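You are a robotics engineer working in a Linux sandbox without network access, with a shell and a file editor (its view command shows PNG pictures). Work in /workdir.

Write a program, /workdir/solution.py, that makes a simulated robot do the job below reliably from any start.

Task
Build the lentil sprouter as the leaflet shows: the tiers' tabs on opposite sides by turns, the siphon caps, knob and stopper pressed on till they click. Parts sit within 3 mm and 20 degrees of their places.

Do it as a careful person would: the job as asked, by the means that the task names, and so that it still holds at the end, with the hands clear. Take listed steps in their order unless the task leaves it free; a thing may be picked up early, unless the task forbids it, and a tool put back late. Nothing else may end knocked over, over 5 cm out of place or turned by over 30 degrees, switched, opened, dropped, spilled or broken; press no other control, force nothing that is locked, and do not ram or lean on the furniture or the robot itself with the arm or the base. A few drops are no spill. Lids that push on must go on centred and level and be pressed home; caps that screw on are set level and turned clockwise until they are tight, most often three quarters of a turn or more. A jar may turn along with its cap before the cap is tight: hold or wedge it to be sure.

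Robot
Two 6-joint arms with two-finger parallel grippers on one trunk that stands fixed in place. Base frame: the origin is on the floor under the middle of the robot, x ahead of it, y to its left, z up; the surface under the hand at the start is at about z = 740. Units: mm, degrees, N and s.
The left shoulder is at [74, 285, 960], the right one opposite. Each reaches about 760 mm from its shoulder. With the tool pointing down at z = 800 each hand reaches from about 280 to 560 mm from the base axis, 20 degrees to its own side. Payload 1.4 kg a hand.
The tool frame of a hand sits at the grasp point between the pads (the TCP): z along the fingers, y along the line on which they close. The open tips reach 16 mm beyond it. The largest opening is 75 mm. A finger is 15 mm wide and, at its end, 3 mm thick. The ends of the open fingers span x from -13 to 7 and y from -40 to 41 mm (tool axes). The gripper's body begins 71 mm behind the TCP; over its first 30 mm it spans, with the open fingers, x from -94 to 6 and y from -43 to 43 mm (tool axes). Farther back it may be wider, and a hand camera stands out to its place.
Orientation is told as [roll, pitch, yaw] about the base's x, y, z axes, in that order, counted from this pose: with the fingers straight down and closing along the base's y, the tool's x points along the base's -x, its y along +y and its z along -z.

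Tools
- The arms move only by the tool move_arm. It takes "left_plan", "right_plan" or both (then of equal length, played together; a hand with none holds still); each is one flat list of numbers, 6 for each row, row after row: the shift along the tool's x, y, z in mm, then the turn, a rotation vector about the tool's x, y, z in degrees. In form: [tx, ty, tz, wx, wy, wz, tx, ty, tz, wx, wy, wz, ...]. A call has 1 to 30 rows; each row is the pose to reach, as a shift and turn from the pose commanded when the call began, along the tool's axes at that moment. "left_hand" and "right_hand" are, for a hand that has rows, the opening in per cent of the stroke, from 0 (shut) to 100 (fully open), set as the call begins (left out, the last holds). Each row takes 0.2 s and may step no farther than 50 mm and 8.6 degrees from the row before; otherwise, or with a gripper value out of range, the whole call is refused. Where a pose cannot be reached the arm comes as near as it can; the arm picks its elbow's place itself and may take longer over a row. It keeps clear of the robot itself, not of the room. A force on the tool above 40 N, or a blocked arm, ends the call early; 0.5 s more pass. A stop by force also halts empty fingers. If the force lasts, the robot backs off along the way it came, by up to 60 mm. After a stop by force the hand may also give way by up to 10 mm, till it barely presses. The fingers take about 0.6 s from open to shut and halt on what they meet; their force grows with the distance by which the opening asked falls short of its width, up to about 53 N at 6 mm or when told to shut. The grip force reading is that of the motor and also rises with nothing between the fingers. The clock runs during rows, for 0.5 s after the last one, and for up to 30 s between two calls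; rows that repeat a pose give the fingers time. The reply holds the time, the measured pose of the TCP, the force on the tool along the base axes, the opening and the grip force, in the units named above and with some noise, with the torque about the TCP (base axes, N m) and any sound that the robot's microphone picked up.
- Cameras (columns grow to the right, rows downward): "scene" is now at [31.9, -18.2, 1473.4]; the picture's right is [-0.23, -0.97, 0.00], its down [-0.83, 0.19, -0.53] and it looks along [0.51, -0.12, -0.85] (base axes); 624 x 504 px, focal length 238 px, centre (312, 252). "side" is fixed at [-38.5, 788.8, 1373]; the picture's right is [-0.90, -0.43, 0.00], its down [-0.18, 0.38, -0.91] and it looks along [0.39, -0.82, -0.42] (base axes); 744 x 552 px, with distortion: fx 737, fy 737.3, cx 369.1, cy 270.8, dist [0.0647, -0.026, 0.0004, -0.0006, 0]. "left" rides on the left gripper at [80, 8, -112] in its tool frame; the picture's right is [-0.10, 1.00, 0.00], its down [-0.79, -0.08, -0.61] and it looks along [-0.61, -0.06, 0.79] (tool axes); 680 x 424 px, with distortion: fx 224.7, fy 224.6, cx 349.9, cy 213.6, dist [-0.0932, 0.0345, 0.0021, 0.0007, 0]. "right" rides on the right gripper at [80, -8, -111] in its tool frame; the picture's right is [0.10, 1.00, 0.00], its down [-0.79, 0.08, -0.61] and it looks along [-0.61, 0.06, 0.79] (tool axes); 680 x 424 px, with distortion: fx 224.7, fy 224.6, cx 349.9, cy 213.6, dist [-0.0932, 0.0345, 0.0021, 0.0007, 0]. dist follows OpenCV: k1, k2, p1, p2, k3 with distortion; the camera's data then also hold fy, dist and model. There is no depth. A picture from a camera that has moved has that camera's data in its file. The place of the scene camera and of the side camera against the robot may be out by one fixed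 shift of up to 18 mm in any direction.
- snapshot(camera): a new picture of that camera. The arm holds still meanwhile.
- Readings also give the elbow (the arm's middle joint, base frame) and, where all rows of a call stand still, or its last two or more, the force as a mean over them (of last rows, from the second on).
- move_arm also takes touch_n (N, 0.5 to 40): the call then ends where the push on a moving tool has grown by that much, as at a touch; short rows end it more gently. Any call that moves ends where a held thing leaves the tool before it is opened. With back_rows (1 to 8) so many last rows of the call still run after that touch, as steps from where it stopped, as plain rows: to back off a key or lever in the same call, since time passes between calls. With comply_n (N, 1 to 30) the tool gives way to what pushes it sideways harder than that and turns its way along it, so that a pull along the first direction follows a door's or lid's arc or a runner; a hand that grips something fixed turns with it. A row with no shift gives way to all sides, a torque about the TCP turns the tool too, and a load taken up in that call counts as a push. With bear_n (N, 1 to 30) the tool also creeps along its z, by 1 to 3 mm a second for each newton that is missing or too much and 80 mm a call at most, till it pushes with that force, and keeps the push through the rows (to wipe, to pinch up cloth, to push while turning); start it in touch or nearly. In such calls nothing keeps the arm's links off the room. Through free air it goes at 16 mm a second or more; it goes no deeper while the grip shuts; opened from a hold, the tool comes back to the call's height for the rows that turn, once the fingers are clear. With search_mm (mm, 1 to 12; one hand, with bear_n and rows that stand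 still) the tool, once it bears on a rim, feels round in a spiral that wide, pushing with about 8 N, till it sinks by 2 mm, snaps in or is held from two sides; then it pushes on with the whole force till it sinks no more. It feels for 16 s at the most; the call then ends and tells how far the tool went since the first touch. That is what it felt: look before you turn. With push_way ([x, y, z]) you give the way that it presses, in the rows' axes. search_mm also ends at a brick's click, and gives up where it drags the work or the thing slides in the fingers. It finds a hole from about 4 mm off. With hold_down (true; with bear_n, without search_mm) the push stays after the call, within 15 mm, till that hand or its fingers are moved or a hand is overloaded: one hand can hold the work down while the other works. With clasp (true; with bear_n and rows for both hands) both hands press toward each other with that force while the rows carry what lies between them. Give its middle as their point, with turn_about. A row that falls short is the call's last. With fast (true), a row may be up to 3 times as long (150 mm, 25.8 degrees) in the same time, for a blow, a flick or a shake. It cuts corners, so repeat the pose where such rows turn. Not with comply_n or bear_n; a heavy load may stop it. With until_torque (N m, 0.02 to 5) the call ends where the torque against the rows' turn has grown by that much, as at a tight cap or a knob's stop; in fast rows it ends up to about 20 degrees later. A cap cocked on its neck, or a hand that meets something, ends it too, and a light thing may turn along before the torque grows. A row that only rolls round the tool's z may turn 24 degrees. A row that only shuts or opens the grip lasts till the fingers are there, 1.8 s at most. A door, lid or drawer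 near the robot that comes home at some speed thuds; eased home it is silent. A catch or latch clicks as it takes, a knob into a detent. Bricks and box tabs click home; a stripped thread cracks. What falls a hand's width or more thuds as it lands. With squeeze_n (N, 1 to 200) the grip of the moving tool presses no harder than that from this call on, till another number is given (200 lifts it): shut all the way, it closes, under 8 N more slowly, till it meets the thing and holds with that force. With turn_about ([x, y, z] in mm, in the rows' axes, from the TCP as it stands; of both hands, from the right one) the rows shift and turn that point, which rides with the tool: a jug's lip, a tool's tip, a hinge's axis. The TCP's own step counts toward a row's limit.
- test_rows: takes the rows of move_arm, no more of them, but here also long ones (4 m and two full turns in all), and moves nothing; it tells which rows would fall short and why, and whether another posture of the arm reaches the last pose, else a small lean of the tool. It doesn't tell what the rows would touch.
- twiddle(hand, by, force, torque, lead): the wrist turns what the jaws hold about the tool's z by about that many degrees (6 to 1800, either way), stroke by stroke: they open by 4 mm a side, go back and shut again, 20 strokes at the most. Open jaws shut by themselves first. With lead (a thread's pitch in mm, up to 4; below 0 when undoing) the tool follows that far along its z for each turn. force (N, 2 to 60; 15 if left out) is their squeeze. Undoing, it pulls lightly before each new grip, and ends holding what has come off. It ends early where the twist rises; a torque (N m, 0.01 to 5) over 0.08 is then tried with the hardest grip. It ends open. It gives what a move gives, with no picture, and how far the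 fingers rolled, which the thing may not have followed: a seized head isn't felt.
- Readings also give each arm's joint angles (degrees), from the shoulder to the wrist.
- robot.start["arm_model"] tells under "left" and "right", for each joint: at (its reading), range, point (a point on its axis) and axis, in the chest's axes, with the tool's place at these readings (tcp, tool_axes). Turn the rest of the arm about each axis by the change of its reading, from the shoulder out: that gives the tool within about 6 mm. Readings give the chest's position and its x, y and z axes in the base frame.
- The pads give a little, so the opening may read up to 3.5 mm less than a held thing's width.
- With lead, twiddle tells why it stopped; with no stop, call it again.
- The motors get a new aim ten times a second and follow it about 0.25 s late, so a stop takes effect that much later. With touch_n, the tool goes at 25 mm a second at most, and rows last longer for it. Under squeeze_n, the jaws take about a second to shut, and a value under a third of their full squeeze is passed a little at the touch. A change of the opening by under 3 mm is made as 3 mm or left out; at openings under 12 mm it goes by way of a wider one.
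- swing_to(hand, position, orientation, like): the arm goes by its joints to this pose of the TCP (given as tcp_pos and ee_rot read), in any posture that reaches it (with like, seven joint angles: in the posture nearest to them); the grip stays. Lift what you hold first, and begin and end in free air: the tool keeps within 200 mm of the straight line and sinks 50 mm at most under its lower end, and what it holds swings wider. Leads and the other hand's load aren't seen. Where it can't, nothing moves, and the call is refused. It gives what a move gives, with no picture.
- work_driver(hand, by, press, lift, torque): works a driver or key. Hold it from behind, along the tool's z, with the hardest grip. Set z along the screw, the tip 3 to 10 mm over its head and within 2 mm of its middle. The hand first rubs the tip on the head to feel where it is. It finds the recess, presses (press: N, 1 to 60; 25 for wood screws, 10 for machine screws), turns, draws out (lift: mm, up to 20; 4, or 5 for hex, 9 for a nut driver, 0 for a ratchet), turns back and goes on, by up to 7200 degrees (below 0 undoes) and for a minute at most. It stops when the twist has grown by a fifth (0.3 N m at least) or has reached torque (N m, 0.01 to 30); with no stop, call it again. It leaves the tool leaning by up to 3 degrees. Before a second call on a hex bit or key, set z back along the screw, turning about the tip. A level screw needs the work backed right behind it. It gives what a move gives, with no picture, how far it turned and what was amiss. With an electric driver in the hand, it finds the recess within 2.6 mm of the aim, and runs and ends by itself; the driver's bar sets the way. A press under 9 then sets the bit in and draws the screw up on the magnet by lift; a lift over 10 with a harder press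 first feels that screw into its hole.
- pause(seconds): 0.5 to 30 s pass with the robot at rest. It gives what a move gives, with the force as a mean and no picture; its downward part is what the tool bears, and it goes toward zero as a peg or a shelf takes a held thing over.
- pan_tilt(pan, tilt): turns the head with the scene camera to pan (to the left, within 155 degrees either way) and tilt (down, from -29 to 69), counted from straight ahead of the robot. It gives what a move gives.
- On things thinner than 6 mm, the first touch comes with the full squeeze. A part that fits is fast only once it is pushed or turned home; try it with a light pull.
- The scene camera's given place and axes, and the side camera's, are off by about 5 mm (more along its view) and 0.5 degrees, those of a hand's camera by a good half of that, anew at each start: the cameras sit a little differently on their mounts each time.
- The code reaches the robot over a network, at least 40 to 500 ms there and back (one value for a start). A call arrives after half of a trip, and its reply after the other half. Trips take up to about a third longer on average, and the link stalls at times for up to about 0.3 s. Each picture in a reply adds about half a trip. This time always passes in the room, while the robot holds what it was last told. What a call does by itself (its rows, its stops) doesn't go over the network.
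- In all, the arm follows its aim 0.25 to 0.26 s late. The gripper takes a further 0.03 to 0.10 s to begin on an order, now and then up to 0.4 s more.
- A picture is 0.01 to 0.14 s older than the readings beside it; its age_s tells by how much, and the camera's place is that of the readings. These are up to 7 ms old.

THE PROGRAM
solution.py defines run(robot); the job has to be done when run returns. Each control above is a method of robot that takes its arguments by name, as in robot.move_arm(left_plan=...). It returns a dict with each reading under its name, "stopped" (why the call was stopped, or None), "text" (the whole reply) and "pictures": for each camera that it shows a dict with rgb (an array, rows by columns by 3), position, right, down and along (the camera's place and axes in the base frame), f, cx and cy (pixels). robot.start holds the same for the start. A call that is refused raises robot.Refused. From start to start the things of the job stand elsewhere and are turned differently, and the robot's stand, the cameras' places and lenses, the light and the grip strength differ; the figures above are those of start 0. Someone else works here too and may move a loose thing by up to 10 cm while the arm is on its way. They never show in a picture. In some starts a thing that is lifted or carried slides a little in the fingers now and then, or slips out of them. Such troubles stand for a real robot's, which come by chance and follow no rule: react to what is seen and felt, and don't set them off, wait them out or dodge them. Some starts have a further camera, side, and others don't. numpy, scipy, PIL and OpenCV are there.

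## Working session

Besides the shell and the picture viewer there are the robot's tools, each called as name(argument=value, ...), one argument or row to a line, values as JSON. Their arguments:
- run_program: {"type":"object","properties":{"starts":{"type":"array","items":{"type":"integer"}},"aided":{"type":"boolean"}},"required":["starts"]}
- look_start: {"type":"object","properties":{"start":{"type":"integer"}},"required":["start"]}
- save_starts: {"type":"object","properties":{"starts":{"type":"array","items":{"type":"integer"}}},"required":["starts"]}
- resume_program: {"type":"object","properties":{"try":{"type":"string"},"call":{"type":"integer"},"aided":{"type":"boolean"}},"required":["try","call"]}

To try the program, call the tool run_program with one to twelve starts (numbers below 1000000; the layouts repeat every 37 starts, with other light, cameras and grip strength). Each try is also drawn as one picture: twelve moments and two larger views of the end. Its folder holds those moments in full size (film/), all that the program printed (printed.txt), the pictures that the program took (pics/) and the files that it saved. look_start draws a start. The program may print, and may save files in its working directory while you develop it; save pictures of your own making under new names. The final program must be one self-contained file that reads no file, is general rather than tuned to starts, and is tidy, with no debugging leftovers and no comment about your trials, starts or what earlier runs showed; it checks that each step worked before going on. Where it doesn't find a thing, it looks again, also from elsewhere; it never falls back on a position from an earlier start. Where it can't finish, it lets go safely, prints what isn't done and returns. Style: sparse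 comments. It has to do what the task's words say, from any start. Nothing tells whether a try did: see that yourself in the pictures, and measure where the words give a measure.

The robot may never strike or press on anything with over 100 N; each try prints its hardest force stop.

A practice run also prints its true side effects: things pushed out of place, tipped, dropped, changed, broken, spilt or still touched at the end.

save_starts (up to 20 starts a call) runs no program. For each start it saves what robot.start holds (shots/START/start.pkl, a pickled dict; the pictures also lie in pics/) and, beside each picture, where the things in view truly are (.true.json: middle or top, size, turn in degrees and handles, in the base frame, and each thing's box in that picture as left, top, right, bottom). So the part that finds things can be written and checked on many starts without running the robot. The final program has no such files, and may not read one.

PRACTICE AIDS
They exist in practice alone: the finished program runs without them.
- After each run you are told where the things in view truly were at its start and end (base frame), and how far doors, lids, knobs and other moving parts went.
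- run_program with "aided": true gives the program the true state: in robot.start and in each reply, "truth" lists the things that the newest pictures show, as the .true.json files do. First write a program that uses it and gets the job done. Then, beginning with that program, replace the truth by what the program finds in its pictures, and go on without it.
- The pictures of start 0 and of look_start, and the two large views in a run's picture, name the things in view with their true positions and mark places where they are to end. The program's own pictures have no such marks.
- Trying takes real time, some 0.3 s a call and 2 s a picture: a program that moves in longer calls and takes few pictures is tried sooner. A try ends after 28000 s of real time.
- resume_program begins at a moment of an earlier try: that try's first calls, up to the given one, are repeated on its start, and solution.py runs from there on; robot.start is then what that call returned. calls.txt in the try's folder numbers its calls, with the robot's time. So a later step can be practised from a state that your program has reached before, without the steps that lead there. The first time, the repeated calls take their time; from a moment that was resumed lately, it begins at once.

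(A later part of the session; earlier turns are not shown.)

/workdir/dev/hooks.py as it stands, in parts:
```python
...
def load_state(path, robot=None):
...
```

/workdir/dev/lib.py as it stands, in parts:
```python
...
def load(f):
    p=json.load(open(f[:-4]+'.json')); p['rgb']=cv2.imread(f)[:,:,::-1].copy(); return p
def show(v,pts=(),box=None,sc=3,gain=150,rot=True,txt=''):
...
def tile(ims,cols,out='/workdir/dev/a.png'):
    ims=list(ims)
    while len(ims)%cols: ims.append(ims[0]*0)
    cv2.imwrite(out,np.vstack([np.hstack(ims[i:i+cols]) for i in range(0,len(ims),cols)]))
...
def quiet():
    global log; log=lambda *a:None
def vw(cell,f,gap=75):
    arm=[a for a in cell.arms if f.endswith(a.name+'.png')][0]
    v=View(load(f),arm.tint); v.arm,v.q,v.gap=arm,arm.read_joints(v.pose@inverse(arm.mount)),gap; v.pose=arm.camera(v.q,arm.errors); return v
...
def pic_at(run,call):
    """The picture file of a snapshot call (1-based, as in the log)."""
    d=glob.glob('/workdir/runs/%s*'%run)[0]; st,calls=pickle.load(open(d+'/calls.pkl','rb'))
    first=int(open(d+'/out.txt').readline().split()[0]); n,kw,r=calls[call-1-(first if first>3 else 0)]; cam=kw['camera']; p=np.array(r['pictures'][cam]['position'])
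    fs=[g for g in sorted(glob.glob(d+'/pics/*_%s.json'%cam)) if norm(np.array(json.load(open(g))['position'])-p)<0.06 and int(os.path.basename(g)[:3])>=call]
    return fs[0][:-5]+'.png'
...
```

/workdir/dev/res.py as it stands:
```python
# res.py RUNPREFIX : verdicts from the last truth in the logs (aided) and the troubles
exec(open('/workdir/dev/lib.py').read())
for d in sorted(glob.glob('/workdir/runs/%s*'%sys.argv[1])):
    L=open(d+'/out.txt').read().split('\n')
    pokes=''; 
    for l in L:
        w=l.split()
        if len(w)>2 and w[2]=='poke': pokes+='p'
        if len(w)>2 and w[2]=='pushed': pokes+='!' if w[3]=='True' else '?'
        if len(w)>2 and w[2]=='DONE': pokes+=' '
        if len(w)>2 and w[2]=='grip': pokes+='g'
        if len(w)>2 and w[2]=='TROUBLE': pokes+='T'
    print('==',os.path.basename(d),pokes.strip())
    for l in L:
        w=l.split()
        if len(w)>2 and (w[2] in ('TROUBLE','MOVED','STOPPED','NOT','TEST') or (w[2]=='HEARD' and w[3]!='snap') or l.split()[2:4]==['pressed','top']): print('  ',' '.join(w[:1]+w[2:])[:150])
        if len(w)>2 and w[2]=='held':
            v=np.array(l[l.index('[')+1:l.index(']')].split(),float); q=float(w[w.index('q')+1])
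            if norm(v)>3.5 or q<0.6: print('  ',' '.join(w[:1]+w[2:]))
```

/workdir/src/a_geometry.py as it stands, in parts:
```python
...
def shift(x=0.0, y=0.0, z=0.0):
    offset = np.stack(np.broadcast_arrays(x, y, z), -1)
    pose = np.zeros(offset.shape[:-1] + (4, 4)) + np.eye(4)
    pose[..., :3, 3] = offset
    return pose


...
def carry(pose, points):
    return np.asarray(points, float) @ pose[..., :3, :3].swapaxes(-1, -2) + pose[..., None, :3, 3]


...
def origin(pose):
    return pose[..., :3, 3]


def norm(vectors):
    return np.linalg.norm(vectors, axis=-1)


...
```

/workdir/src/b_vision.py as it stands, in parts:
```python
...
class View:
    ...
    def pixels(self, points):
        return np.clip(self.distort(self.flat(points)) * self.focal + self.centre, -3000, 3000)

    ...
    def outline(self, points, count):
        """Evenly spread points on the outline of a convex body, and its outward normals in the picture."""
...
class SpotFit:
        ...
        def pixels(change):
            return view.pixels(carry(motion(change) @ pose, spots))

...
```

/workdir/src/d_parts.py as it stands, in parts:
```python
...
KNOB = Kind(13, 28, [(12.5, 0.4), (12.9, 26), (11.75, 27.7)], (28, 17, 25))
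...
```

run_program(
  starts=[28,32,34,36,0,1,2,3],
  aided=true,
)

```text
start 28: the program ran to its end; ended at 553 s after 385 calls; force stops 0; side effects: none; picture: runs/034_start28/film.png
truly, at the start (base frame, mm): sprouter catch bowl middle [508.0, -118.0, 765.0], turned -89.0 degrees; green sprouting tier middle [540.0, -290.0, 761.0], turned -9.0 degrees; yellow sprouting tier middle [382.0, 132.0, 761.0], turned 40.0 degrees; orange sprouting tier middle [536.0, 68.0, 761.0], turned 18.0 degrees; sprouter lid middle [333.0, -366.0, 752.0], turned 171.0 degrees; siphon cap middle [447.0, -5.0, 751.0], turned -111.0 degrees; siphon cap middle [381.0, -162.0, 751.0], turned -70.0 degrees; siphon cap middle [411.0, -224.0, 749.0], turned -152.0 degrees; wooden lid knob middle [310.0, -162.0, 754.0], turned 175.0 degrees; filler stopper middle [352.0, -234.0, 752.0], turned 55.0 degrees; wing nut middle [310.0, 399.0, 750.0], turned -59.0 degrees; wing nut middle [309.0, 484.0, 750.0], turned -119.0 degrees; stuffer crosshead middle [402.0, 320.0, 751.0], turned -85.0 degrees; vent cap middle [307.0, 259.0, 748.0], turned -89.0 degrees; stuffing nozzle middle [339.0, 584.0, 751.0], turned -89.0 degrees; stuffer piston middle [541.0, 352.0, 822.0], turned -149.0 degrees
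truly, at the end (base frame, mm): sprouter catch bowl middle [508.0, -118.0, 765.0], turned -89.0 degrees; green sprouting tier middle [509.0, -129.0, 805.0], turned -89.0 degrees; yellow sprouting tier middle [508.0, -110.0, 841.0], turned 92.0 degrees; orange sprouting tier middle [509.0, -129.0, 877.0], turned -88.0 degrees; sprouter lid middle [507.0, -118.0, 904.0], turned -89.0 degrees; siphon cap middle [508.0, -96.0, 841.0], turned -78.0 degrees; siphon cap middle [509.0, -143.0, 877.0], turned -149.0 degrees; siphon cap middle [509.0, -143.0, 805.0], turned 32.0 degrees; wooden lid knob middle [507.0, -118.0, 916.0], turned -83.0 degrees; filler stopper middle [508.0, -153.0, 915.0], turned 147.0 degrees; wing nut middle [309.0, 484.0, 750.0], turned -119.0 degrees; wing nut middle [310.0, 399.0, 750.0], turned -59.0 degrees; stuffing nozzle middle [339.0, 584.0, 751.0], turned -89.0 degrees; vent cap middle [307.0, 259.0, 748.0], turned -89.0 degrees; stuffer crosshead middle [402.0, 320.0, 751.0], turned -85.0 degrees; stuffer stand middle [500.0, 512.0, 824.0], turned -89.0 degrees
The sprouter is built.
calls 385 time 552.9 cpu 51

start 32: the program ran to its end; ended at 666 s after 414 calls; force stops 0; side effects: none; picture: runs/034_start32/film.png
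truly, at the start (base frame, mm): sprouter catch bowl middle [508.0, -118.0, 765.0], turned -89.0 degrees; green sprouting tier middle [561.0, -355.0, 761.0], turned 141.0 degrees; yellow sprouting tier middle [366.0, 122.0, 761.0], turned 36.0 degrees; orange sprouting tier middle [535.0, 54.0, 761.0], turned 11.0 degrees; sprouter lid middle [336.0, -306.0, 752.0], turned 62.0 degrees; siphon cap middle [352.0, -18.0, 751.0], turned -94.0 degrees; siphon cap middle [344.0, -83.0, 749.0], turned 107.0 degrees; siphon cap middle [326.0, -155.0, 749.0], turned -139.0 degrees; wooden lid knob middle [285.0, -107.0, 754.0], turned -26.0 degrees; filler stopper middle [277.0, -229.0, 752.0], turned -43.0 degrees; vent cap middle [307.0, 259.0, 748.0], turned -89.0 degrees; hand wheel middle [497.0, 257.0, 752.0], turned -89.0 degrees; stuffer crosshead middle [402.0, 320.0, 751.0], turned -85.0 degrees; wing nut middle [310.0, 399.0, 750.0], turned -59.0 degrees
truly, at the end (base frame, mm): sprouter catch bowl middle [508.0, -118.0, 765.0], turned -89.0 degrees; green sprouting tier middle [509.0, -128.0, 805.0], turned -88.0 degrees; yellow sprouting tier middle [508.0, -109.0, 841.0], turned 92.0 degrees; orange sprouting tier middle [509.0, -128.0, 877.0], turned -87.0 degrees; sprouter lid middle [510.0, -118.0, 904.0], turned -87.0 degrees; siphon cap middle [510.0, -142.0, 877.0], turned 158.0 degrees; siphon cap middle [509.0, -142.0, 805.0], turned 64.0 degrees; siphon cap middle [508.0, -95.0, 841.0], turned 27.0 degrees; wooden lid knob middle [510.0, -118.0, 916.0], turned -102.0 degrees; filler stopper middle [512.0, -153.0, 915.0], turned 69.0 degrees; wing nut middle [309.0, 484.0, 750.0], turned -119.0 degrees; wing nut middle [310.0, 399.0, 750.0],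 turned -59.0 degrees; stuffing nozzle middle [339.0, 584.0, 751.0], turned -89.0 degrees; vent cap middle [307.0, 259.0, 748.0], turned -89.0 degrees; stuffer crosshead middle [402.0, 320.0, 751.0], turned -85.0 degrees; stuffer stand middle [500.0, 512.0, 824.0], turned -89.0 degrees
The sprouter is built.
calls 414 time 665.6 cpu 62

start 34: the program ran to its end; ended at 757 s after 423 calls; force stops 0; side effects: none; picture: runs/034_start34/film.png
truly, at the start (base frame, mm): sprouter catch bowl middle [499.0, -109.0, 765.0], turned -80.0 degrees; green sprouting tier middle [540.0, -289.0, 761.0], turned -9.0 degrees; yellow sprouting tier middle [358.0, 132.0, 761.0], turned 57.0 degrees; orange sprouting tier middle [533.0, 66.0, 761.0], turned 11.0 degrees; sprouter lid middle [364.0, -361.0, 752.0], turned 145.0 degrees; siphon cap middle [375.0, -184.0, 749.0], turned 103.0 degrees; siphon cap middle [390.0, -5.0, 749.0], turned -46.0 degrees; siphon cap middle [288.0, -82.0, 749.0], turned -145.0 degrees; wooden lid knob middle [320.0, -10.0, 754.0], turned 119.0 degrees; filler stopper middle [273.0, 9.0, 752.0], turned 122.0 degrees; wing nut middle [310.0, 399.0, 750.0], turned -59.0 degrees; wing nut middle [309.0, 484.0, 750.0], turned -119.0 degrees; stuffer crosshead middle [401.0, 320.0, 751.0], turned -85.0 degrees; vent cap middle [307.0, 259.0, 748.0], turned -89.0 degrees; stuffing nozzle middle [339.0, 585.0, 751.0], turned -89.0 degrees; stuffer stand middle [500.0, 512.0, 824.0], turned -89.0 degrees
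truly, at the end (base frame, mm): sprouter catch bowl middle [499.0, -109.0, 765.0], turned -80.0 degrees; green sprouting tier middle [499.0, -119.0, 805.0], turned -90.0 degrees; yellow sprouting tier middle [500.0, -99.0, 841.0], turned 91.0 degrees; orange sprouting tier middle [500.0, -118.0, 877.0], turned -91.0 degrees; sprouter lid middle [501.0, -109.0, 904.0], turned -90.0 degrees; siphon cap middle [499.0, -133.0, 805.0], turned 78.0 degrees; siphon cap middle [499.0, -85.0, 841.0], turned 107.0 degrees; siphon cap middle [500.0, -132.0, 877.0], turned 60.0 degrees; wooden lid knob middle [501.0, -109.0, 916.0], turned -151.0 degrees; filler stopper middle [501.0, -144.0, 915.0], turned 30.0 degrees; wing nut middle [309.0, 484.0, 750.0], turned -119.0 degrees; wing nut middle [310.0, 399.0, 750.0], turned -59.0 degrees; stuffing nozzle middle [339.0, 585.0, 751.0], turned -89.0 degrees; vent cap middle [307.0, 259.0, 748.0], turned -89.0 degrees; stuffer crosshead middle [401.0, 320.0, 751.0], turned -85.0 degrees; stuffer stand middle [500.0, 512.0, 824.0], turned -89.0 degrees
The sprouter is built.
calls 423 time 756.6 cpu 68

start 36: the program ran to its end; ended at 584 s after 410 calls; force stops 0; side effects: none; picture: runs/034_start36/film.png
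truly, at the start (base frame, mm): sprouter catch bowl middle [538.0, 161.0, 765.0], turned -20.0 degrees; green sprouting tier middle [687.0, 77.0, 761.0], turned 36.0 degrees; yellow sprouting tier middle [279.0, 231.0, 761.0], turned 107.0 degrees; orange sprouting tier middle [444.0, 313.0, 761.0], turned 72.0 degrees; sprouter lid middle [577.0, -61.0, 752.0], turned -20.0 degrees; siphon cap middle [411.0, 170.0, 749.0], turned 8.0 degrees; siphon cap middle [423.0, 50.0, 749.0], turned 73.0 degrees; siphon cap middle [559.0, 38.0, 749.0], turned -68.0 degrees; wooden lid knob middle [366.0, 71.0, 754.0], turned 167.0 degrees; filler stopper middle [497.0, 48.0, 752.0], turned 112.0 degrees; hand wheel middle [270.0, 433.0, 752.0], turned -44.0 degrees; stuffer crosshead middle [157.0, 410.0, 751.0], turned -40.0 degrees; stuffer piston middle [234.0, 532.0, 822.0], turned -104.0 degrees; leaflet middle [716.0, 354.0, 873.0], turned -44.0 degrees
truly, at the end (base frame, mm): sprouter catch bowl middle [538.0, 161.0, 765.0], turned -19.0 degrees; green sprouting tier middle [546.0, 153.0, 805.0], turned -45.0 degrees; yellow sprouting tier middle [531.0, 167.0, 841.0], turned 134.0 degrees; orange sprouting tier middle [545.0, 151.0, 877.0], turned -48.0 degrees; sprouter lid middle [540.0, 158.0, 904.0], turned -48.0 degrees; wooden lid knob middle [540.0, 158.0, 916.0], turned 79.0 degrees; filler stopper middle [563.0, 132.0, 915.0], turned 114.0 degrees; stuffer crosshead middle [157.0, 410.0, 751.0], turned -40.0 degrees; hand wheel middle [270.0, 433.0, 752.0], turned -44.0 degrees; stuffer piston middle [234.0, 532.0, 822.0], turned -104.0 degrees
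The sprouter is built.
calls 410 time 583.9 cpu 58

start 0: the program ran to its end; ended at 652 s after 441 calls; force stops 0; side effects: none; picture: runs/034_start0/film.png
truly, at the start (base frame, mm): sprouter catch bowl middle [579.0, -189.0, 765.0], turned -89.0 degrees; green sprouting tier middle [611.0, -360.0, 761.0], turned -9.0 degrees; yellow sprouting tier middle [421.0, 60.0, 761.0], turned 37.0 degrees; orange sprouting tier middle [596.0, -20.0, 761.0], turned 43.0 degrees; sprouter lid middle [411.0, -418.0, 752.0], turned 179.0 degrees; siphon cap middle [459.0, -108.0, 749.0], turned -150.0 degrees; siphon cap middle [442.0, -198.0, 751.0], turned -67.0 degrees; siphon cap middle [413.0, -152.0, 749.0], turned 29.0 degrees; wooden lid knob middle [353.0, -78.0, 754.0], turned -6.0 degrees; filler stopper middle [425.0, -259.0, 752.0], turned 23.0 degrees; vent cap middle [378.0, 188.0, 748.0], turned -89.0 degrees; stuffer crosshead middle [472.0, 250.0, 751.0], turned -85.0 degrees; wing nut middle [381.0, 328.0, 750.0], turned -59.0 degrees; hand wheel middle [568.0, 186.0, 752.0], turned -89.0 degrees; wing nut middle [380.0, 413.0, 750.0], turned -119.0 degrees; stuffer piston middle [612.0, 282.0, 822.0], turned -149.0 degrees
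truly, at the end (base frame, mm): sprouter catch bowl middle [579.0, -189.0, 765.0], turned -89.0 degrees; green sprouting tier middle [580.0, -199.0, 805.0], turned -89.0 degrees; yellow sprouting tier middle [579.0, -179.0, 841.0], turned 90.0 degrees; orange sprouting tier middle [579.0, -198.0, 877.0], turned -89.0 degrees; sprouter lid middle [579.0, -187.0, 904.0], turned -90.0 degrees; siphon cap middle [580.0, -212.0, 877.0], turned -107.0 degrees; siphon cap middle [579.0, -165.0, 841.0], turned -148.0 degrees; wooden lid knob middle [579.0, -187.0, 916.0], turned 83.0 degrees; filler stopper middle [579.0, -222.0, 915.0], turned 116.0 degrees; wing nut middle [380.0, 413.0, 750.0], turned -119.0 degrees; wing nut middle [381.0, 328.0, 750.0], turned -59.0 degrees; stuffing nozzle middle [410.0, 514.0, 751.0], turned -89.0 degrees; vent cap middle [378.0, 188.0, 748.0], turned -89.0 degrees
The sprouter is built.
calls 441 time 652.2 cpu 65

start 1: the program ran to its end; ended at 730 s after 525 calls; force stops 0; side effects: none; picture: runs/034_start1/film.png
truly, at the start (base frame, mm): sprouter catch bowl middle [543.0, 176.0, 765.0], turned -44.0 degrees; green sprouting tier middle [687.0, 77.0, 761.0], turned 36.0 degrees; yellow sprouting tier middle [266.0, 249.0, 761.0], turned -96.0 degrees; orange sprouting tier middle [433.0, 318.0, 761.0], turned 51.0 degrees; sprouter lid middle [577.0, -106.0, 752.0], turned 67.0 degrees; siphon cap middle [400.0, 149.0, 749.0], turned 26.0 degrees; siphon cap middle [564.0, 37.0, 751.0], turned -45.0 degrees; siphon cap middle [424.0, 82.0, 749.0], turned 67.0 degrees; wooden lid knob middle [437.0, -30.0, 754.0], turned -25.0 degrees; filler stopper middle [377.0, 46.0, 752.0], turned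 62.0 degrees; hand wheel middle [270.0, 433.0, 752.0], turned -44.0 degrees; stuffer crosshead middle [157.0, 410.0, 751.0], turned -40.0 degrees; stuffer piston middle [234.0, 532.0, 822.0], turned -104.0 degrees; leaflet middle [716.0, 354.0, 873.0], turned -44.0 degrees; wing nut middle [37.0, 402.0, 750.0], turned -14.0 degrees
truly, at the end (base frame, mm): sprouter catch bowl middle [543.0, 175.0, 765.0], turned -44.0 degrees; green sprouting tier middle [551.0, 169.0, 805.0], turned -40.0 degrees; yellow sprouting tier middle [536.0, 180.0, 841.0], turned 143.0 degrees; orange sprouting tier middle [552.0, 169.0, 877.0], turned -40.0 degrees; sprouter lid middle [544.0, 176.0, 904.0], turned -37.0 degrees; wooden lid knob middle [544.0, 176.0, 916.0], turned 118.0 degrees; filler stopper middle [571.0, 154.0, 915.0], turned -27.0 degrees; hand wheel middle [270.0, 433.0, 752.0], turned -44.0 degrees; stuffer crosshead middle [157.0, 410.0, 751.0], turned -40.0 degrees; stuffer piston middle [234.0, 532.0, 822.0], turned -104.0 degrees; wing nut middle [37.0, 402.0, 750.0], turned -14.0 degrees
Trouble: something is in the way of the lid.
The sprouter is built.
calls 525 time 730.3 cpu 73

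start 2: the program ran to its end; ended at 1463 s after 918 calls; force stops 0; side effects: none; picture: runs/034_start2/film.png
truly, at the start (base frame, mm): sprouter catch bowl middle [649.0, -189.0, 765.0], turned -89.0 degrees; green sprouting tier middle [682.0, -360.0, 761.0], turned -9.0 degrees; yellow sprouting tier middle [497.0, 58.0, 761.0], turned 58.0 degrees; orange sprouting tier middle [675.0, -11.0, 761.0], turned 6.0 degrees; sprouter lid middle [507.0, -381.0, 752.0], turned -69.0 degrees; siphon cap middle [463.0, -172.0, 749.0], turned -164.0 degrees; siphon cap middle [582.0, -272.0, 751.0], turned -109.0 degrees; siphon cap middle [453.0, -244.0, 749.0], turned -149.0 degrees; wooden lid knob middle [400.0, -151.0, 754.0], turned -168.0 degrees; filler stopper middle [428.0, -279.0, 752.0], turned 11.0 degrees; vent cap middle [449.0, 188.0, 748.0], turned -89.0 degrees; wing nut middle [452.0, 328.0, 750.0], turned -59.0 degrees; stuffer crosshead middle [543.0, 250.0, 751.0], turned -85.0 degrees
truly, at the end (base frame, mm): sprouter catch bowl middle [578.0, -161.0, 765.0], turned -92.0 degrees; green sprouting tier middle [579.0, -172.0, 805.0], turned -90.0 degrees; yellow sprouting tier middle [579.0, -151.0, 841.0], turned 91.0 degrees; orange sprouting tier middle [579.0, -171.0, 877.0], turned -87.0 degrees; sprouter lid middle [578.0, -161.0, 904.0], turned -90.0 degrees; siphon cap middle [579.0, -186.0, 805.0], turned -14.0 degrees; siphon cap middle [578.0, -137.0, 841.0], turned 139.0 degrees; wooden lid knob middle [397.0, -153.0, 754.0], turned -166.0 degrees; filler stopper middle [428.0, -279.0, 752.0], turned 11.0 degrees; wing nut middle [451.0, 413.0, 750.0], turned -119.0 degrees; wing nut middle [452.0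, 328.0, 750.0], turned -59.0 degrees; stuffing nozzle middle [480.0, 514.0, 751.0], turned -89.0 degrees
Trouble: something is in the way of the siphon cap.
Trouble: something is in the way of the siphon cap.
Trouble: the knob is not to be found.
Trouble: the knob is not to be found.
Trouble: the knob is not to be found.
Trouble: the knob is not to be found.
Trouble: the knob is not to be found.
Trouble: the knob is not to be found.
Not done: pressing the knob on, pressing the stopper on.
calls 918 time 1462.5 cpu 250

start 3: the program ran to its end; ended at 540 s after 382 calls; force stops 0; side effects: none; picture: runs/034_start3/film.png
truly, at the start (base frame, mm): sprouter catch bowl middle [508.0, -189.0, 765.0], turned -89.0 degrees; green sprouting tier middle [540.0, -360.0, 761.0], turned -9.0 degrees; yellow sprouting tier middle [367.0, 39.0, 761.0], turned 49.0 degrees; orange sprouting tier middle [533.0, -13.0, 761.0], turned 29.0 degrees; sprouter lid middle [366.0, -381.0, 752.0], turned -69.0 degrees; siphon cap middle [368.0, -132.0, 749.0], turned -97.0 degrees; siphon cap middle [341.0, -223.0, 749.0], turned -52.0 degrees; siphon cap middle [436.0, -291.0, 751.0], turned -102.0 degrees; wooden lid knob middle [287.0, -79.0, 754.0], turned 59.0 degrees; filler stopper middle [285.0, -168.0, 752.0], turned 62.0 degrees; vent cap middle [307.0, 188.0, 748.0], turned -89.0 degrees; stuffer crosshead middle [402.0, 250.0, 751.0], turned -85.0 degrees; hand wheel middle [497.0, 186.0, 752.0], turned -89.0 degrees; wing nut middle [310.0, 328.0, 750.0], turned -59.0 degrees; stuffer piston middle [541.0, 282.0, 822.0], turned -149.0 degrees; wing nut middle [309.0, 413.0, 750.0], turned -119.0 degrees
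truly, at the end (base frame, mm): sprouter catch bowl middle [508.0, -189.0, 765.0], turned -89.0 degrees; green sprouting tier middle [508.0, -199.0, 805.0], turned -91.0 degrees; yellow sprouting tier middle [509.0, -179.0, 841.0], turned 86.0 degrees; orange sprouting tier middle [508.0, -199.0, 877.0], turned -91.0 degrees; sprouter lid middle [509.0, -188.0, 904.0], turned -90.0 degrees; siphon cap middle [508.0, -213.0, 805.0], turned -73.0 degrees; siphon cap middle [507.0, -213.0, 877.0], turned 36.0 degrees; siphon cap middle [510.0, -165.0, 841.0], turned -115.0 degrees; wooden lid knob middle [509.0, -188.0, 916.0], turned -31.0 degrees; filler stopper middle [509.0, -223.0, 915.0], turned -179.0 degrees; wing nut middle [309.0, 413.0, 750.0], turned -119.0 degrees; wing nut middle [310.0, 328.0, 750.0], turned -59.0 degrees; stuffing nozzle middle [339.0, 514.0, 751.0], turned -89.0 degrees; vent cap middle [307.0, 188.0, 748.0], turned -89.0 degrees; piston seal middle [401.0, 640.0, 745.0], turned -89.0 degrees; stuffer crosshead middle [402.0, 250.0, 751.0], turned -85.0 degrees
The sprouter is built.
calls 382 time 540.1 cpu 61
```

```bash
cd /workdir/dev; python res.py 034 | grep -v " held " | head -60; grep -n "knob" ../runs/034_start2/out.txt | cut -c1-150 | awk 'NR<=14 || (NR>40 && NR<80)'
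```

```text
== 034_start0 gp gggp! gp ggp! gpgp gp! gp gpp! gp!
   116 MOVED [('stopper', array([-15.84, 47.95, 1.27]))] GONE [] of 5
   117 MOVED [('stopper', array([-15.82, 47.82, 1.44]))] GONE [] of 5
== 034_start1 gp ggpp! gp ggp! gp gp! gpgpT gpp! gpp!
   365 TROUBLE something is in the way of the lid
== 034_start2 g gp gggppppp! gp gTTggp! gpgp gp! gp TTTTTT
   266 TROUBLE something is in the way of the siphon cap
   287 TROUBLE something is in the way of the siphon cap
   550 TROUBLE the knob is not to be found
   623 TROUBLE the knob is not to be found
   696 TROUBLE the knob is not to be found
   769 TROUBLE the knob is not to be found
   842 TROUBLE the knob is not to be found
   915 TROUBLE the knob is not to be found
== 034_start28 gp gggp! gp gp! gp gp! gp gp! gpp!
== 034_start3 gp ggp! gp gp! gp ggp! gp gp! gp!
== 034_start32 gp ggp! gp ggp! gp gp! gpgp gp! gp!
== 034_start34 gp ggp! gp ggp! gp ggp! gp gp! gp!
== 034_start36 gp ggp! gp ggp! gp ggp! gp gp! gp!
139: 23   33.1   posture knob [ 393.65 -147.63  740.  ] standing 0.24 lying 0.56 124.0
140: 23   33.1   find knob 0.64 0.24 [ 393.65 -147.63  740.  ]
710:267  420.8 TRUTH wooden lid knob [ 400. -152.  754.] yaw -166.0 tilt 0 [740.0, 768.0]
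758:288  453.3 TRUTH wooden lid knob [ 399. -152.  754.] yaw -165.0 tilt 0 [740.0, 768.0]
1151:502  749.5   posture knob [ 393.76 -146.79  740.  ] standing 0.33 lying 0.61 79.0
1152:502  749.5   find knob 0.65 0.33 [ 393.76 -146.79  740.  ]
1190:526  790.6   posture knob [ 393.76 -146.79  740.  ] standing 0.30 lying 0.60 79.0
1191:526  790.6   find knob 0.63 0.30 [ 393.76 -146.79  740.  ]
1229:550  831.8   posture knob [ 393.76 -146.79  740.  ] standing 0.32 lying 0.60 79.0
1230:550  831.8   find knob 0.62 0.32 [ 393.76 -146.79  740.  ]
1231:550  831.8 TROUBLE the knob is not to be found 
1232:551  831.8 TRUTH wooden lid knob [ 397. -153.  754.] yaw -166.0 tilt 0 [740.0, 768.0]
1268:575  872.0   posture knob [ 393.76 -146.79  740.  ] standing 0.34 lying 0.62 79.0
1269:575  872.0   find knob 0.65 0.34 [ 393.76 -146.79  740.  ]
1687:842 1324.5   posture knob [ 393.76 -149.29  740.  ] standing 0.34 lying 0.62 79.0
1688:842 1324.5   find knob 0.64 0.34 [ 393.76 -149.29  740.  ]
1689:842 1324.5 TROUBLE the knob is not to be found 
1690:843 1324.5 TRUTH wooden lid knob [ 397. -153.  754.] yaw -166.0 tilt 0 [740.0, 768.0]
1726:867 1366.4   posture knob [ 393.76 -146.79  740.  ] standing 0.32 lying 0.62 79.0
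1727:867 1366.4   find knob 0.65 0.32 [ 393.76 -146.79  740.  ]
1764:891 1408.5   posture knob [ 393.76 -149.29  740.  ] standing 0.32 lying 0.62 79.0
1765:891 1408.5   find knob 0.65 0.32 [ 393.76 -149.29  740.  ]
1802:915 1450.6   posture knob [ 393.76 -149.29  740.  ] standing 0.34 lying 0.63 79.0
1803:915 1450.6   find knob 0.65 0.34 [ 393.76 -149.29  740.  ]
1804:915 1450.6 TROUBLE the knob is not to be found 
1805:916 1450.6 TRUTH wooden lid knob [ 397. -153.  754.] yaw -166.0 tilt 0 [740.0, 768.0]
```

```bash
cd /workdir/dev; cat > t41.py <<'E'
exec(open('lib.py').read()); quiet()
d='/workdir/runs/034_start2'
st,calls=pickle.load(open(d+'/calls.pkl','rb'))
fs=sorted(glob.glob(d+'/state_*done1.pkl')); c=load_state(fs[0]); n=int(fs[0].split('state_')[1][:3])
hv=[vw(c,pic_at(os.path.basename(d),k+1)) for k,(nm,kw,r) in enumerate(calls[:n]) if nm=='snapshot' and kw['camera'] in('left','right')]
ims=[]
for v in hv:
    p=np.array([400,-151,740.])
    o=v.outline(carry(shift(*p),KNOB.body),24)[0]
    ims.append(show(v,[o],(v.pixels(p+[0,0,14]),100,75),sc=4,txt='%.0f'%norm(p-origin(v.pose))))
tile(ims,3)
E
python t41.py
```

```text
(no output)
```

View /workdir/dev/a.png

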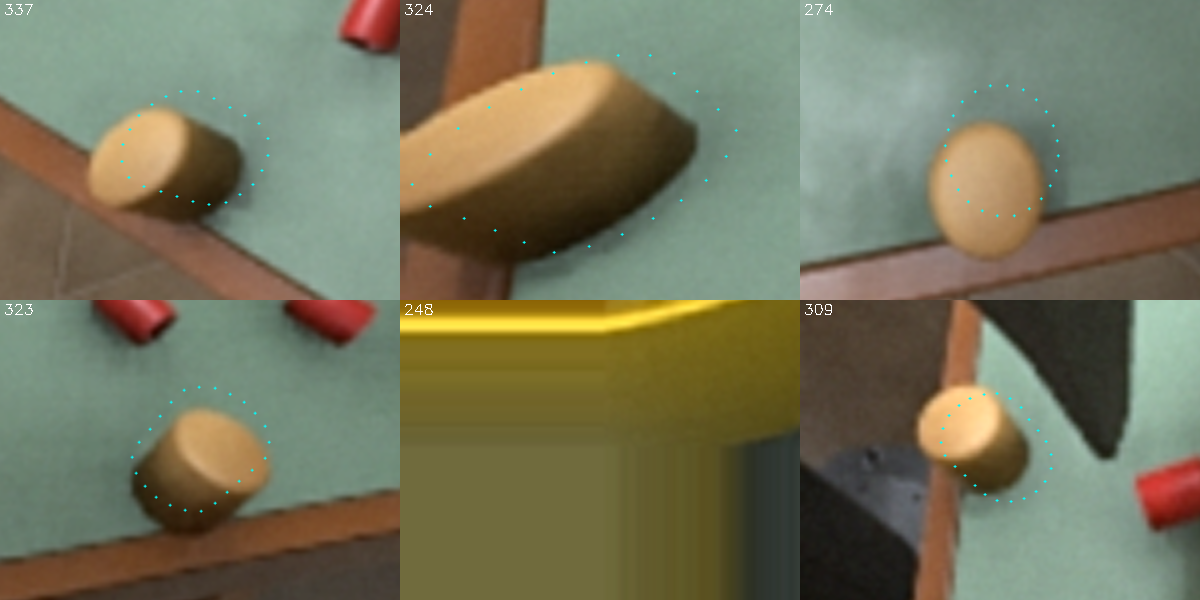

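```bash
cd /workdir/runs; awk '$1>=240 && $1<=268' 034_start2/out.txt | grep -v "sight\|  look\|    end" | cut -c1-215 | tail -32; echo; awk '$1>=352 && $1<=366' 034_start1/out.txt | grep -v "sight\|  look" | cut -c1-215
```

```text
244  384.1   play right 6 {'touch_n': 4} -> [ 427.74 -173.88  756.38] err [-7.06  0.71 -7.73 -0.06 -0.27 -0.08] F [1.  0.3 0.7] gap 21.2 stopped in row 4 (right hand): the force on the tool changed by as much as was
244  384.1 set down [-0.82  1.01 -1.54]
245  384.1 TRUTH siphon cap [ 579. -185.  805.] yaw -15.0 tilt 0 [794.0, 816.0]
245  384.1 TRUTH siphon cap [ 582. -272.  751.] yaw -109.0 tilt 0 [740.0, 762.0]
245  384.1 TRUTH siphon cap [ 432. -174.  749.] yaw -93.0 tilt 90 [740.0, 758.0]
246  385.9   play right 4 {'right_hand': 42.666666666666664} -> [ 427.64 -174.08  756.29] err [ 0.19  0.15 -0.01 -0.1   0.    0.  ] F [-0.9  0.8  0.4] gap 32.4 None None []
247  387.6   play right 5 {} -> [ 428.32 -175.29  793.89] err [ 2.53 -0.35  1.12  0.08 -0.01  0.24] F [ 0.6 -0.2 -1.9] gap 32.4 None None []
248  387.6 TRUTH siphon cap [ 579. -185.  805.] yaw -15.0 tilt 0 [794.0, 816.0]
248  387.6 TRUTH siphon cap [ 582. -272.  751.] yaw -109.0 tilt 0 [740.0, 762.0]
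248  387.6 TRUTH siphon cap [ 432. -173.  749.] yaw 17.0 tilt 89 [740.0, 758.0]
248  387.6 travel right [ 407.31 -173.52  831.72] [ 18.7   14.12 127.     7.25  89.3    3.93] cost 171 lack 0 of 27
250  393.9   play right 25 {} -> [ 406.03 -172.69  831.04] err [ 1.26  1.14  0.1  -0.31  0.12 -0.51] F [0.6 1.  0.4] gap 32.4 None None []
251  393.9 travel right [ 397.   -153.24  827.14] [ 32.15  16.87 126.48  11.15 122.34  55.38] cost 77 lack 0 of 27
253  398.1   play right 14 {} -> [ 398.72 -152.73  830.49] err [-3.14  1.49 -1.71 -0.24 -0.44  0.62] F [0.1 0.7 0.7] gap 32.4 None None []
254  398.1   posture siphon cap [ 426.97 -167.28  740.  ] standing 0.55 lying 0.26 19.0
254  398.1   confirm siphon cap 0.26 [-0.42  0.22  0.02] 6.123233995736766e-17 6.123233995736766e-17
254  398.1 travel right [ 412.54 -197.04  827.16] [  5.08  17.17 126.08  11.8   56.37 -47.71] cost 171 lack 0 of 27
256  404.7   play right 25 {} -> [ 412.41 -197.27  825.93] err [ 0.95 -0.02  0.81  0.39  0.53  0.4 ] F [0.4 0.6 1.4] gap 32.4 None None []
257  404.7   posture siphon cap [ 427.7 -167.   740. ] standing 0.60 lying 0.19 19.0
257  404.7   confirm siphon cap 0.19 [-0.64  0.02  0.01] 6.123233995736766e-17 6.123233995736766e-17
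257  404.7 choose right siphon cap 76 merit 232 of 455, cost -9 lean 48 [ 18.88  29.11 146.27 -44.9   90.04   4.9 ] [ 44.09  61.37  71.83  58.68 116.05 -57.63]
257  404.7 travel right [ 416.51 -170.61  797.41] [ 18.91  18.27 145.76 -33.65  90.12   4.89] cost 106 lack 0 of 27
259  413.3   play right 14 {'right_hand': 42.666666666666664} -> [ 415.27 -170.35  797.54] err [ 0.66  0.57 -0.95 -0.61  0.01 -0.27] F [-0.8 -0.8  0.5] gap 32.4 None None []
261  415.2   play right 4 {'touch_n': 5.0} -> [ 416.04 -170.28  777.88] err [-1.07  0.91 -0.98 -0.25  0.15 -0.07] F [ 0.  -1.1  0.8] gap 32.4 None None []
262  416.1   play right 1 {'touch_n': 5.0} -> [ 416.72 -170.82  774.9 ] err [ 0.82  0.05  1.34  0.37 -0.06  0.1 ] F [-0.5  0.3  0.6] gap 32.4 None None []
264  418.1   play right 3 {'touch_n': 5.0} -> [ 426.9  -169.38  767.78] err [-14.98  -0.75   0.96   0.19  -3.23   0.34] F [-0.3  0.3 -0.9] gap 32.4 stopped in row 3 (right hand): the force on the tool changed by as 
265  419.4   play right 3 {'touch_n': 5.0} -> [ 423.55 -169.29  764.97] err [-10.7    0.14   0.52   0.17  -2.11   0.21] F [ 0.4 -1.8  4. ] gap 32.0 None None []
266  420.8   play right 3 {'touch_n': 5.0} -> [ 426.41 -169.03  766.79] err [-13.96  -0.3    1.35   0.33  -3.32   0.21] F [-0.4  0.1 -0.5] gap 32.4 stopped in row 3 (right hand): the force on the tool changed by as 
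266  420.8 TROUBLE something is in the way of the siphon cap 
267  420.8 TRUTH wooden lid knob [ 400. -152.  754.] yaw -166.0 tilt 0 [740.0, 768.0]
268  422.7   play right 5 {} -> [ 424.42 -169.92  803.83] err [ 3.66 -0.5   0.14  0.02  0.8   0.02] F [ 1.3  0.  -1.3] gap 32.4 None None []
268  422.7 travel right [ 408.96 -173.92  831.68] [ 18.54  14.45 126.62   7.3   89.3    3.92] cost 77 lack 0 of 27

353  505.7   play left 5 {} -> [519.39 176.38 976.75] err [ 6.53 -6.67  3.72  1.06  1.04 -0.1 ] F [ 1.4 -0.1 -0.2] gap 23.5 None None []
354  505.7     tilt lid q 0.97 shown 1.00 [-20.89   5.16 -19.88] [1.3  6.17]
354  505.7     turn lid d 216 strength 1.01 hole 1.01 tab 0.00 rival 0.07 yaw -40.5 -> -39.5 r 32.4
354  505.7 choose left lid 133 merit 236 of 451, cost 0 lean 14 [-14.43  40.83  64.38  56.34  95.39  13.79] [-14.44  38.89  63.9   52.49  95.18  14.06]
354  505.7 travel left [506.74 178.91 944.98] [-14.41  41.62  53.93  66.01  95.39  13.8 ] cost 65 lack 0 of 27
356  508.9   play left 10 {'left_hand': 32.0} -> [459.13 190.7  952.81] err [ 43.53 -13.   -18.86   2.87   9.86  -0.54] F [-2.8  0.8 -0.4] gap 23.5 None None []
357  510.1   play left 3 {} -> [468.01 188.11 971.75] err [-8.93  2.12  1.53 -0.58 -2.09  0.22] F [-0.5  0.4 -0.2] gap 23.5 None None []
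357  510.1 travel left [506.74 178.91 944.98] [-14.41  41.62  53.93  66.01  95.39  13.8 ] cost 62 lack 0 of 27
359  511.7   play left 4 {'left_hand': 32.0} -> [495.18 182.69 942.68] err [12.34 -2.29 -0.73  0.44  2.47 -0.31] F [-0.4  0.6  0.6] gap 23.5 None None []
361  513.6   play left 5 {'touch_n': 5.0} -> [508.7  179.67 920.7 ] err [-1.53  1.68 -0.35 -0.12 -0.22 -0.25] F [ 3.1 -0.4  1.6] gap 23.5 None None []
362  514.4   play left 1 {'touch_n': 5.0} -> [508.35 178.54 920.12] err [-1.59  0.44  0.22 -0.26 -0.42 -0.06] F [ 2.4 -1.1  3.5] gap 23.5 None None []
364  515.7   play left 3 {'touch_n': 5.0} -> [508.75 179.37 921.22] err [ -6.87   1.23 -15.16  -0.41  -0.82  -0.09] F [-2.3 -0.1 -0.1] gap 23.5 stopped in row 2 (left hand): the force on the tool changed by as much 
365  516.9   play left 5 {'touch_n': 5.0} -> [508.68 179.16 920.61] err [ -6.7    1.07 -14.37  -0.05  -0.32  -0.19] F [-2.2 -0.2 -0.5] gap 23.5 stopped in row 3 (left hand): the force on the tool changed by as much 
365  516.9 TROUBLE something is in the way of the lid 
```

```bash
cd /workdir/runs; awk '$1>=322 && $1<=390' 034_start1/out.txt | grep -v "  look" | cut -c1-200 | sed 's/stopped in row.*/STOP/' | grep -v "sight \(knob\|stopper\|siphon\)" | head -90
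```

```text
322  473.7   play left 19 {} -> [522.39 173.84 986.47] err [-0.57  0.12 -4.48  0.22 -0.25  0.05] F [-1.7  0.2 -0.5] gap 24.4 None None []
323  473.7     sight lid          d 204 shown 1.00 q 1.00 [ 0.56 -2.51  0.21]
323  473.7     turn lid d 214 strength 1.13 hole 1.13 tab 0.00 rival 0.06 yaw -9.0 -> -9.0 r 32.1
323  473.7 nested [-2.17 -1.97  0.03] tilt [-0.08  0.12] q 1.00 yaw -8.3 of -39.8
324  473.7 TRUTH sprouter catch bowl [543. 176. 765.] yaw -44.0 tilt 0 [740.0, 790.0]
324  473.7 TRUTH orange sprouting tier [543.34 173.43 877.  ] yaw -40.0 tilt 0 [856.0, 898.0]
324  473.7 TRUTH sprouter lid [543. 174. 904.] yaw -8.0 tilt 0 [892.0, 916.0]
324  473.7 choose left lid 136 merit 236 of 451, cost 0 lean 20 [-14.8   38.45  64.65  52.06  94.67  12.31] [-13.33  42.63  57.13  60.85 104.4   44.31]
324  473.7 travel left [524.24 172.63 964.28] [-14.76  39.72  53.41  62.03  94.61  12.35] cost 35 lack 0 of 27
326  476.2   play left 6 {'left_hand': 32.0} -> [523.02 173.41 960.89] err [ 2.79  0.03  2.63 -0.35  0.53 -0.71] F [ 1.8 -0.4  0.3] gap 24.4 None None []
327  476.2     sight lid          d 185 shown 0.90 q 1.00 [0.48 1.54 0.96]
328  477.8   play left 4 {'touch_n': 5.0} -> [525.09 172.61 939.55] err [-1.08 -0.24  0.42  0.05  0.18  0.04] F [2.2 0.  0.6] gap 24.4 None None []
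329  477.8     sight lid          d 167 shown 0.85 q 1.00 [0.18 1.27 0.86]
330  479.1   play left 3 {'touch_n': 5.0} -> [523.87 174.38 924.78] err [ 0.47  0.5  -0.47  0.13 -0.14  0.1 ] F [ 2.3 -0.5  0.5] gap 24.4 None None []
331  479.1     sight lid          d 158 shown 0.85 q 1.00 [0.2  0.66 0.51]
332  480.9   play left 4 {'left_hand': 0.0} -> [524.   174.27 925.08] err [-0.34 -0.39  0.04 -0.07 -0.01  0.27] F [0.2 0.  0.1] gap 8.4 None None []
332  480.9 grip lid [ 0.23 -0.09 -0.46 -0.02  0.17  0.5 ]
333  482.5   play left 5 {} -> [524.61 173.03 967.68] err [-2.18 -0.79 -2.1  -0.06 -0.6   0.08] F [-2.3  0.6 -1.1] gap 8.4 None None []
333  482.5 travel left [527.91 176.51 964.69] [-13.25  44.95  43.79  71.8  104.52  44.85] cost 38 lack 0 of 27
335  485.3   play left 10 {} -> [529.3  177.63 964.26] err [ 0.48  1.76  0.29 -0.25 -0.12 -0.19] F [-2.8 -0.2 -1.3] gap 8.4 None None []
336  485.3     sight orange tier  d 203 shown 0.53 q 0.88 [-0.38  0.45  2.53]
336  485.3   held lid SpotFit shown 0.92 q 1.00 [-0.    0.06  0.51] [-0.04  0.1 ]
337  486.9   play left 4 {} -> [525.18 176.26 941.43] err [ 1.75 -2.25  1.38  0.58  0.45 -0.06] F [ 2.6 -1.1 -0.3] gap 8.4 None None []
338  487.7   play left 1 {} -> [527.74 176.13 939.  ] err [-0.57  0.08 -0.49  0.16  0.04  0.1 ] F [-1.9  1.5 -0.3] gap 8.4 None None []
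339  488.5   play left 1 {} -> [527.66 176.52 933.46] err [0.42 0.11 0.81 0.22 0.15 0.02] F [ 2.7 -0.9 -0.7] gap 8.4 None None []
340  490.5   play left 7 {'touch_n': 4} -> [527.8  175.93 924.5 ] err [-1.79  0.18 -2.83 -0.1  -0.27  0.17] F [-2.5  0.9 -1.7] gap 8.4 STOP
341  491.4   play left 2 {'touch_n': 4} -> [528.02 176.12 924.53] err [-1.76  0.46 -2.93 -0.26 -0.37  0.25] F [-3.3  0.2 -1.8] gap 8.4 STOP
341  491.4 poke [0. 0. 0.] [ 0.69 -0.36 -5.72]
342  492.2   play left 1 {} -> [526.46 175.75 924.54] err [-1.06  1.    0.52 -0.01  0.01  0.  ] F [ 2.7 -0.3  4.2] gap 8.4 None None []
343  493.0   play left 1 {} -> [525.6  176.13 924.59] err [-0.39  0.43  0.06 -0.16 -0.1   0.08] F [ 2.6 -0.9  2. ] gap 8.4 None None []
343  493.0 straighten [-3.2   0.14 -0.  ] [ 0.57 -0.11  0.06]
344  494.5   play left 4 {'left_hand': 32.0} -> [523.98 177.11 922.73] err [ 2.32 -1.03  1.06  0.22  0.21 -0.16] F [ 3.  -0.1  0.1] gap 23.5 None None []
345  496.1   play left 5 {} -> [525.17 176.47 964.58] err [-1.84  0.8  -1.41 -0.38 -0.52  0.23] F [-2.4  0.7 -0.9] gap 23.5 None None []
345  496.1 travel left [524.5  173.06 982.34] [-15.14  40.9   47.21  66.52  90.04  -0.32] cost 64 lack 0 of 27
347  499.5   play left 13 {} -> [522.87 173.17 980.03] err [ 2.49 -0.32  1.68  0.01  0.76  0.01] F [-0.8  0.9  0.2] gap 23.5 None None []
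348  499.5     sight lid          d 200 shown 0.95 q 1.00 [ 0.91 -0.37  0.97]
348  499.5     turn lid d 191 strength 0.09 hole 0.09 tab 0.00 rival 0.05 yaw 70.5 -> 70.5 r 35.0
348  499.5 travel left [526.99 175.6  982.54] [-13.41  47.95  34.05  78.64 104.41  44.64] cost 53 lack 0 of 27
350  503.2   play left 13 {} -> [543.81 172.42 989.  ] err [-13.    13.24  -2.25  -3.18  -2.74   0.55] F [-2.4  0.3 -1.5] gap 23.5 None None []
351  503.9   play left 1 {} -> [ 574.19  164.9  1005.43] err [-23.05  22.67   1.82  -5.21  -5.37   1.9 ] F [-5.1  1.3 -4. ] gap 23.5 None None []
351  503.9 travel left [526.99 175.6  982.54] [-13.41  47.95  34.05  78.64 104.41  44.64] cost 62 lack 0 of 27
353  505.7   play left 5 {} -> [519.39 176.38 976.75] err [ 6.53 -6.67  3.72  1.06  1.04 -0.1 ] F [ 1.4 -0.1 -0.2] gap 23.5 None None []
354  505.7     sight lid          d 199 shown 0.93
354  505.7     tilt lid q 0.97 shown 1.00 [-20.89   5.16 -19.88] [1.3  6.17]
354  505.7     turn lid d 216 strength 1.01 hole 1.01 tab 0.00 rival 0.07 yaw -40.5 -> -39.5 r 32.4
354  505.7 choose left lid 133 merit 236 of 451, cost 0 lean 14 [-14.43  40.83  64.38  56.34  95.39  13.79] [-14.44  38.89  63.9   52.49  95.18  14.06]
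354  505.7 travel left [506.74 178.91 944.98] [-14.41  41.62  53.93  66.01  95.39  13.8 ] cost 65 lack 0 of 27
356  508.9   play left 10 {'left_hand': 32.0} -> [459.13 190.7  952.81] err [ 43.53 -13.   -18.86   2.87   9.86  -0.54] F [-2.8  0.8 -0.4] gap 23.5 None None []
357  510.1   play left 3 {} -> [468.01 188.11 971.75] err [-8.93  2.12  1.53 -0.58 -2.09  0.22] F [-0.5  0.4 -0.2] gap 23.5 None None []
357  510.1 travel left [506.74 178.91 944.98] [-14.41  41.62  53.93  66.01  95.39  13.8 ] cost 62 lack 0 of 27
359  511.7   play left 4 {'left_hand': 32.0} -> [495.18 182.69 942.68] err [12.34 -2.29 -0.73  0.44  2.47 -0.31] F [-0.4  0.6  0.6] gap 23.5 None None []
360  511.7     sight lid          d 195 shown 0.85
361  513.6   play left 5 {'touch_n': 5.0} -> [508.7  179.67 920.7 ] err [-1.53  1.68 -0.35 -0.12 -0.22 -0.25] F [ 3.1 -0.4  1.6] gap 23.5 None None []
362  514.4   play left 1 {'touch_n': 5.0} -> [508.35 178.54 920.12] err [-1.59  0.44  0.22 -0.26 -0.42 -0.06] F [ 2.4 -1.1  3.5] gap 23.5 None None []
363  514.4     sight lid          d 168 shown 0.88
364  515.7   play left 3 {'touch_n': 5.0} -> [508.75 179.37 921.22] err [ -6.87   1.23 -15.16  -0.41  -0.82  -0.09] F [-2.3 -0.1 -0.1] gap 23.5 STOP
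365  516.9   play left 5 {'touch_n': 5.0} -> [508.68 179.16 920.61] err [ -6.7    1.07 -14.37  -0.05  -0.32  -0.19] F [-2.2 -0.2 -0.5] gap 23.5 STOP
365  516.9 TROUBLE something is in the way of the lid 
367  518.1   play left 3 {'left_hand': 40.0} -> [508.66 179.44 920.95] err [ 0.04  0.26 -0.33  0.1   0.1  -0.  ] F [-1.4 -0.4 -0.8] gap 29.4 None None []
368  519.7   play left 5 {} -> [508.68 178.65 960.63] err [-0.28 -0.71  0.45  0.03  0.    0.09] F [-3.1  0.6  0. ] gap 29.4 None None []
368  519.7 travel left [526.7  172.12 977.46] [-15.18  41.31  47.66  65.67  90.04  -0.32] cost 40 lack 0 of 27
370  521.7   play left 6 {} -> [525.54 170.86 974.27] err [ 2.11 -1.56  2.83  0.31  0.77  0.42] F [ 0.2 -0.4 -0.2] gap 29.4 None None []
371  521.7     sight lid          d 199 shown 1.00
371  521.7     tilt lid q 0.82 shown 0.94 [ 9.79 -1.84 11.92] [-22.68 -70.64]
371  521.7     turn lid d 182 strength 0.12 hole 0.12 tab 0.00 rival 0.09 yaw 39.0 -> 68.6 r 34.7
371  521.7 travel left [521.62 172.64 993.13] [-11.2   34.82  56.22  62.84 112.08  44.51] cost 103 lack 0 of 27
373  525.4   play left 13 {} -> [520.71 173.99 992.19] err [ 1.91 -0.15 -0.04 -0.22  0.37 -0.72] F [ 2.2 -0.3  0. ] gap 29.4 None None []
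374  525.4     sight orange tier  d 217 shown 0.85
374  525.4     sight lid          d 201 shown 0.93
374  525.4     tilt lid q 0.98 shown 0.94 [ 5.6   8.09 -0.57] [-75.39  53.69]
374  525.4     turn lid d 184 strength 0.10 hole 0.10 tab 0.00 rival 0.06 yaw 22.5 -> 26.3 r 33.4
374  525.4 travel left [526.86 182.1  992.93] [-18.09  35.63  54.91  63.29  67.99 -45.11] cost 118 lack 0 of 27
376  531.3   play left 24 {} -> [528.91 181.54 995.65] err [-2.8  -1.65 -1.67  0.78 -0.54  0.26] F [ 1.3 -0.6  1. ] gap 29.4 None None []
377  531.3     sight orange tier  d 213 shown 0.68
377  531.3     sight lid          d 201 shown 0.90
377  531.3     tilt lid q 0.04 shown 0.88 [ 4.38 -3.3  -8.35] [20.56 -5.58]
377  531.3 travel left [525.58 178.91 992.93] [ -9.57  42.7   42.29  75.79 116.76  61.05] cost 143 lack 0 of 27
379  537.9   play left 28 {} -> [525.44 178.78 993.01] err [-0.18 -0.19 -0.08 -0.36  0.13 -0.36] F [1.6 0.1 0.7] gap 29.4 None None []
380  537.9     sight orange tier  d 218 shown 0.85
380  537.9     sight lid          d 201 shown 0.93
380  537.9     tilt lid q 0.95 shown 0.94 [4.19 0.73 0.4 ] [-23.75  53.  ]
380  537.9     turn lid d 185 strength 0.10 hole 0.10 tab 0.00 rival 0.09 yaw -36.0 -> 10.8 r 33.4
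380  537.9 travel left [523.   179.42 969.92] [-13.47  40.81  50.02  66.59 100.32  29.72] cost 54 lack 0 of 27
382  541.0   play left 10 {'left_hand': 100.0} -> [521.47 178.82 968.2 ] err [ 1.34 -1.57  1.4   0.7   0.23  0.56] F [ 2.1 -0.8  1.2] gap 75.0 None None []
383  541.0     sight orange tier  d 209 shown 0.95
383  541.0 travel left [520.4  169.83 969.92] [-16.64  40.8   50.02  66.58  79.76 -30.34] cost 77 lack 0 of 27
385  545.4   play left 17 {'left_hand': 100.0} -> [520.59 170.92 970.27] err [-0.62  1.01 -0.11 -0.2   0.08 -0.21] F [ 1.9 -0.4  0.3] gap 75.0 None None []
386  545.4     sight orange tier  d 210 shown 0.93
386  545.4 travel left [353.05 120.23 924.84] [-28.03  34.05  74.27  75.86  93.11 -16.12] cost 207 lack 0 of 27
388  548.8   play left 12 {'left_hand': 100.0} -> [355.61 119.68 924.88] err [-2.66 -0.05 -0.43 -0.29 -0.49 -0.46] F [-1.2 -0.2 -1.1] gap 75.0 None None []
```

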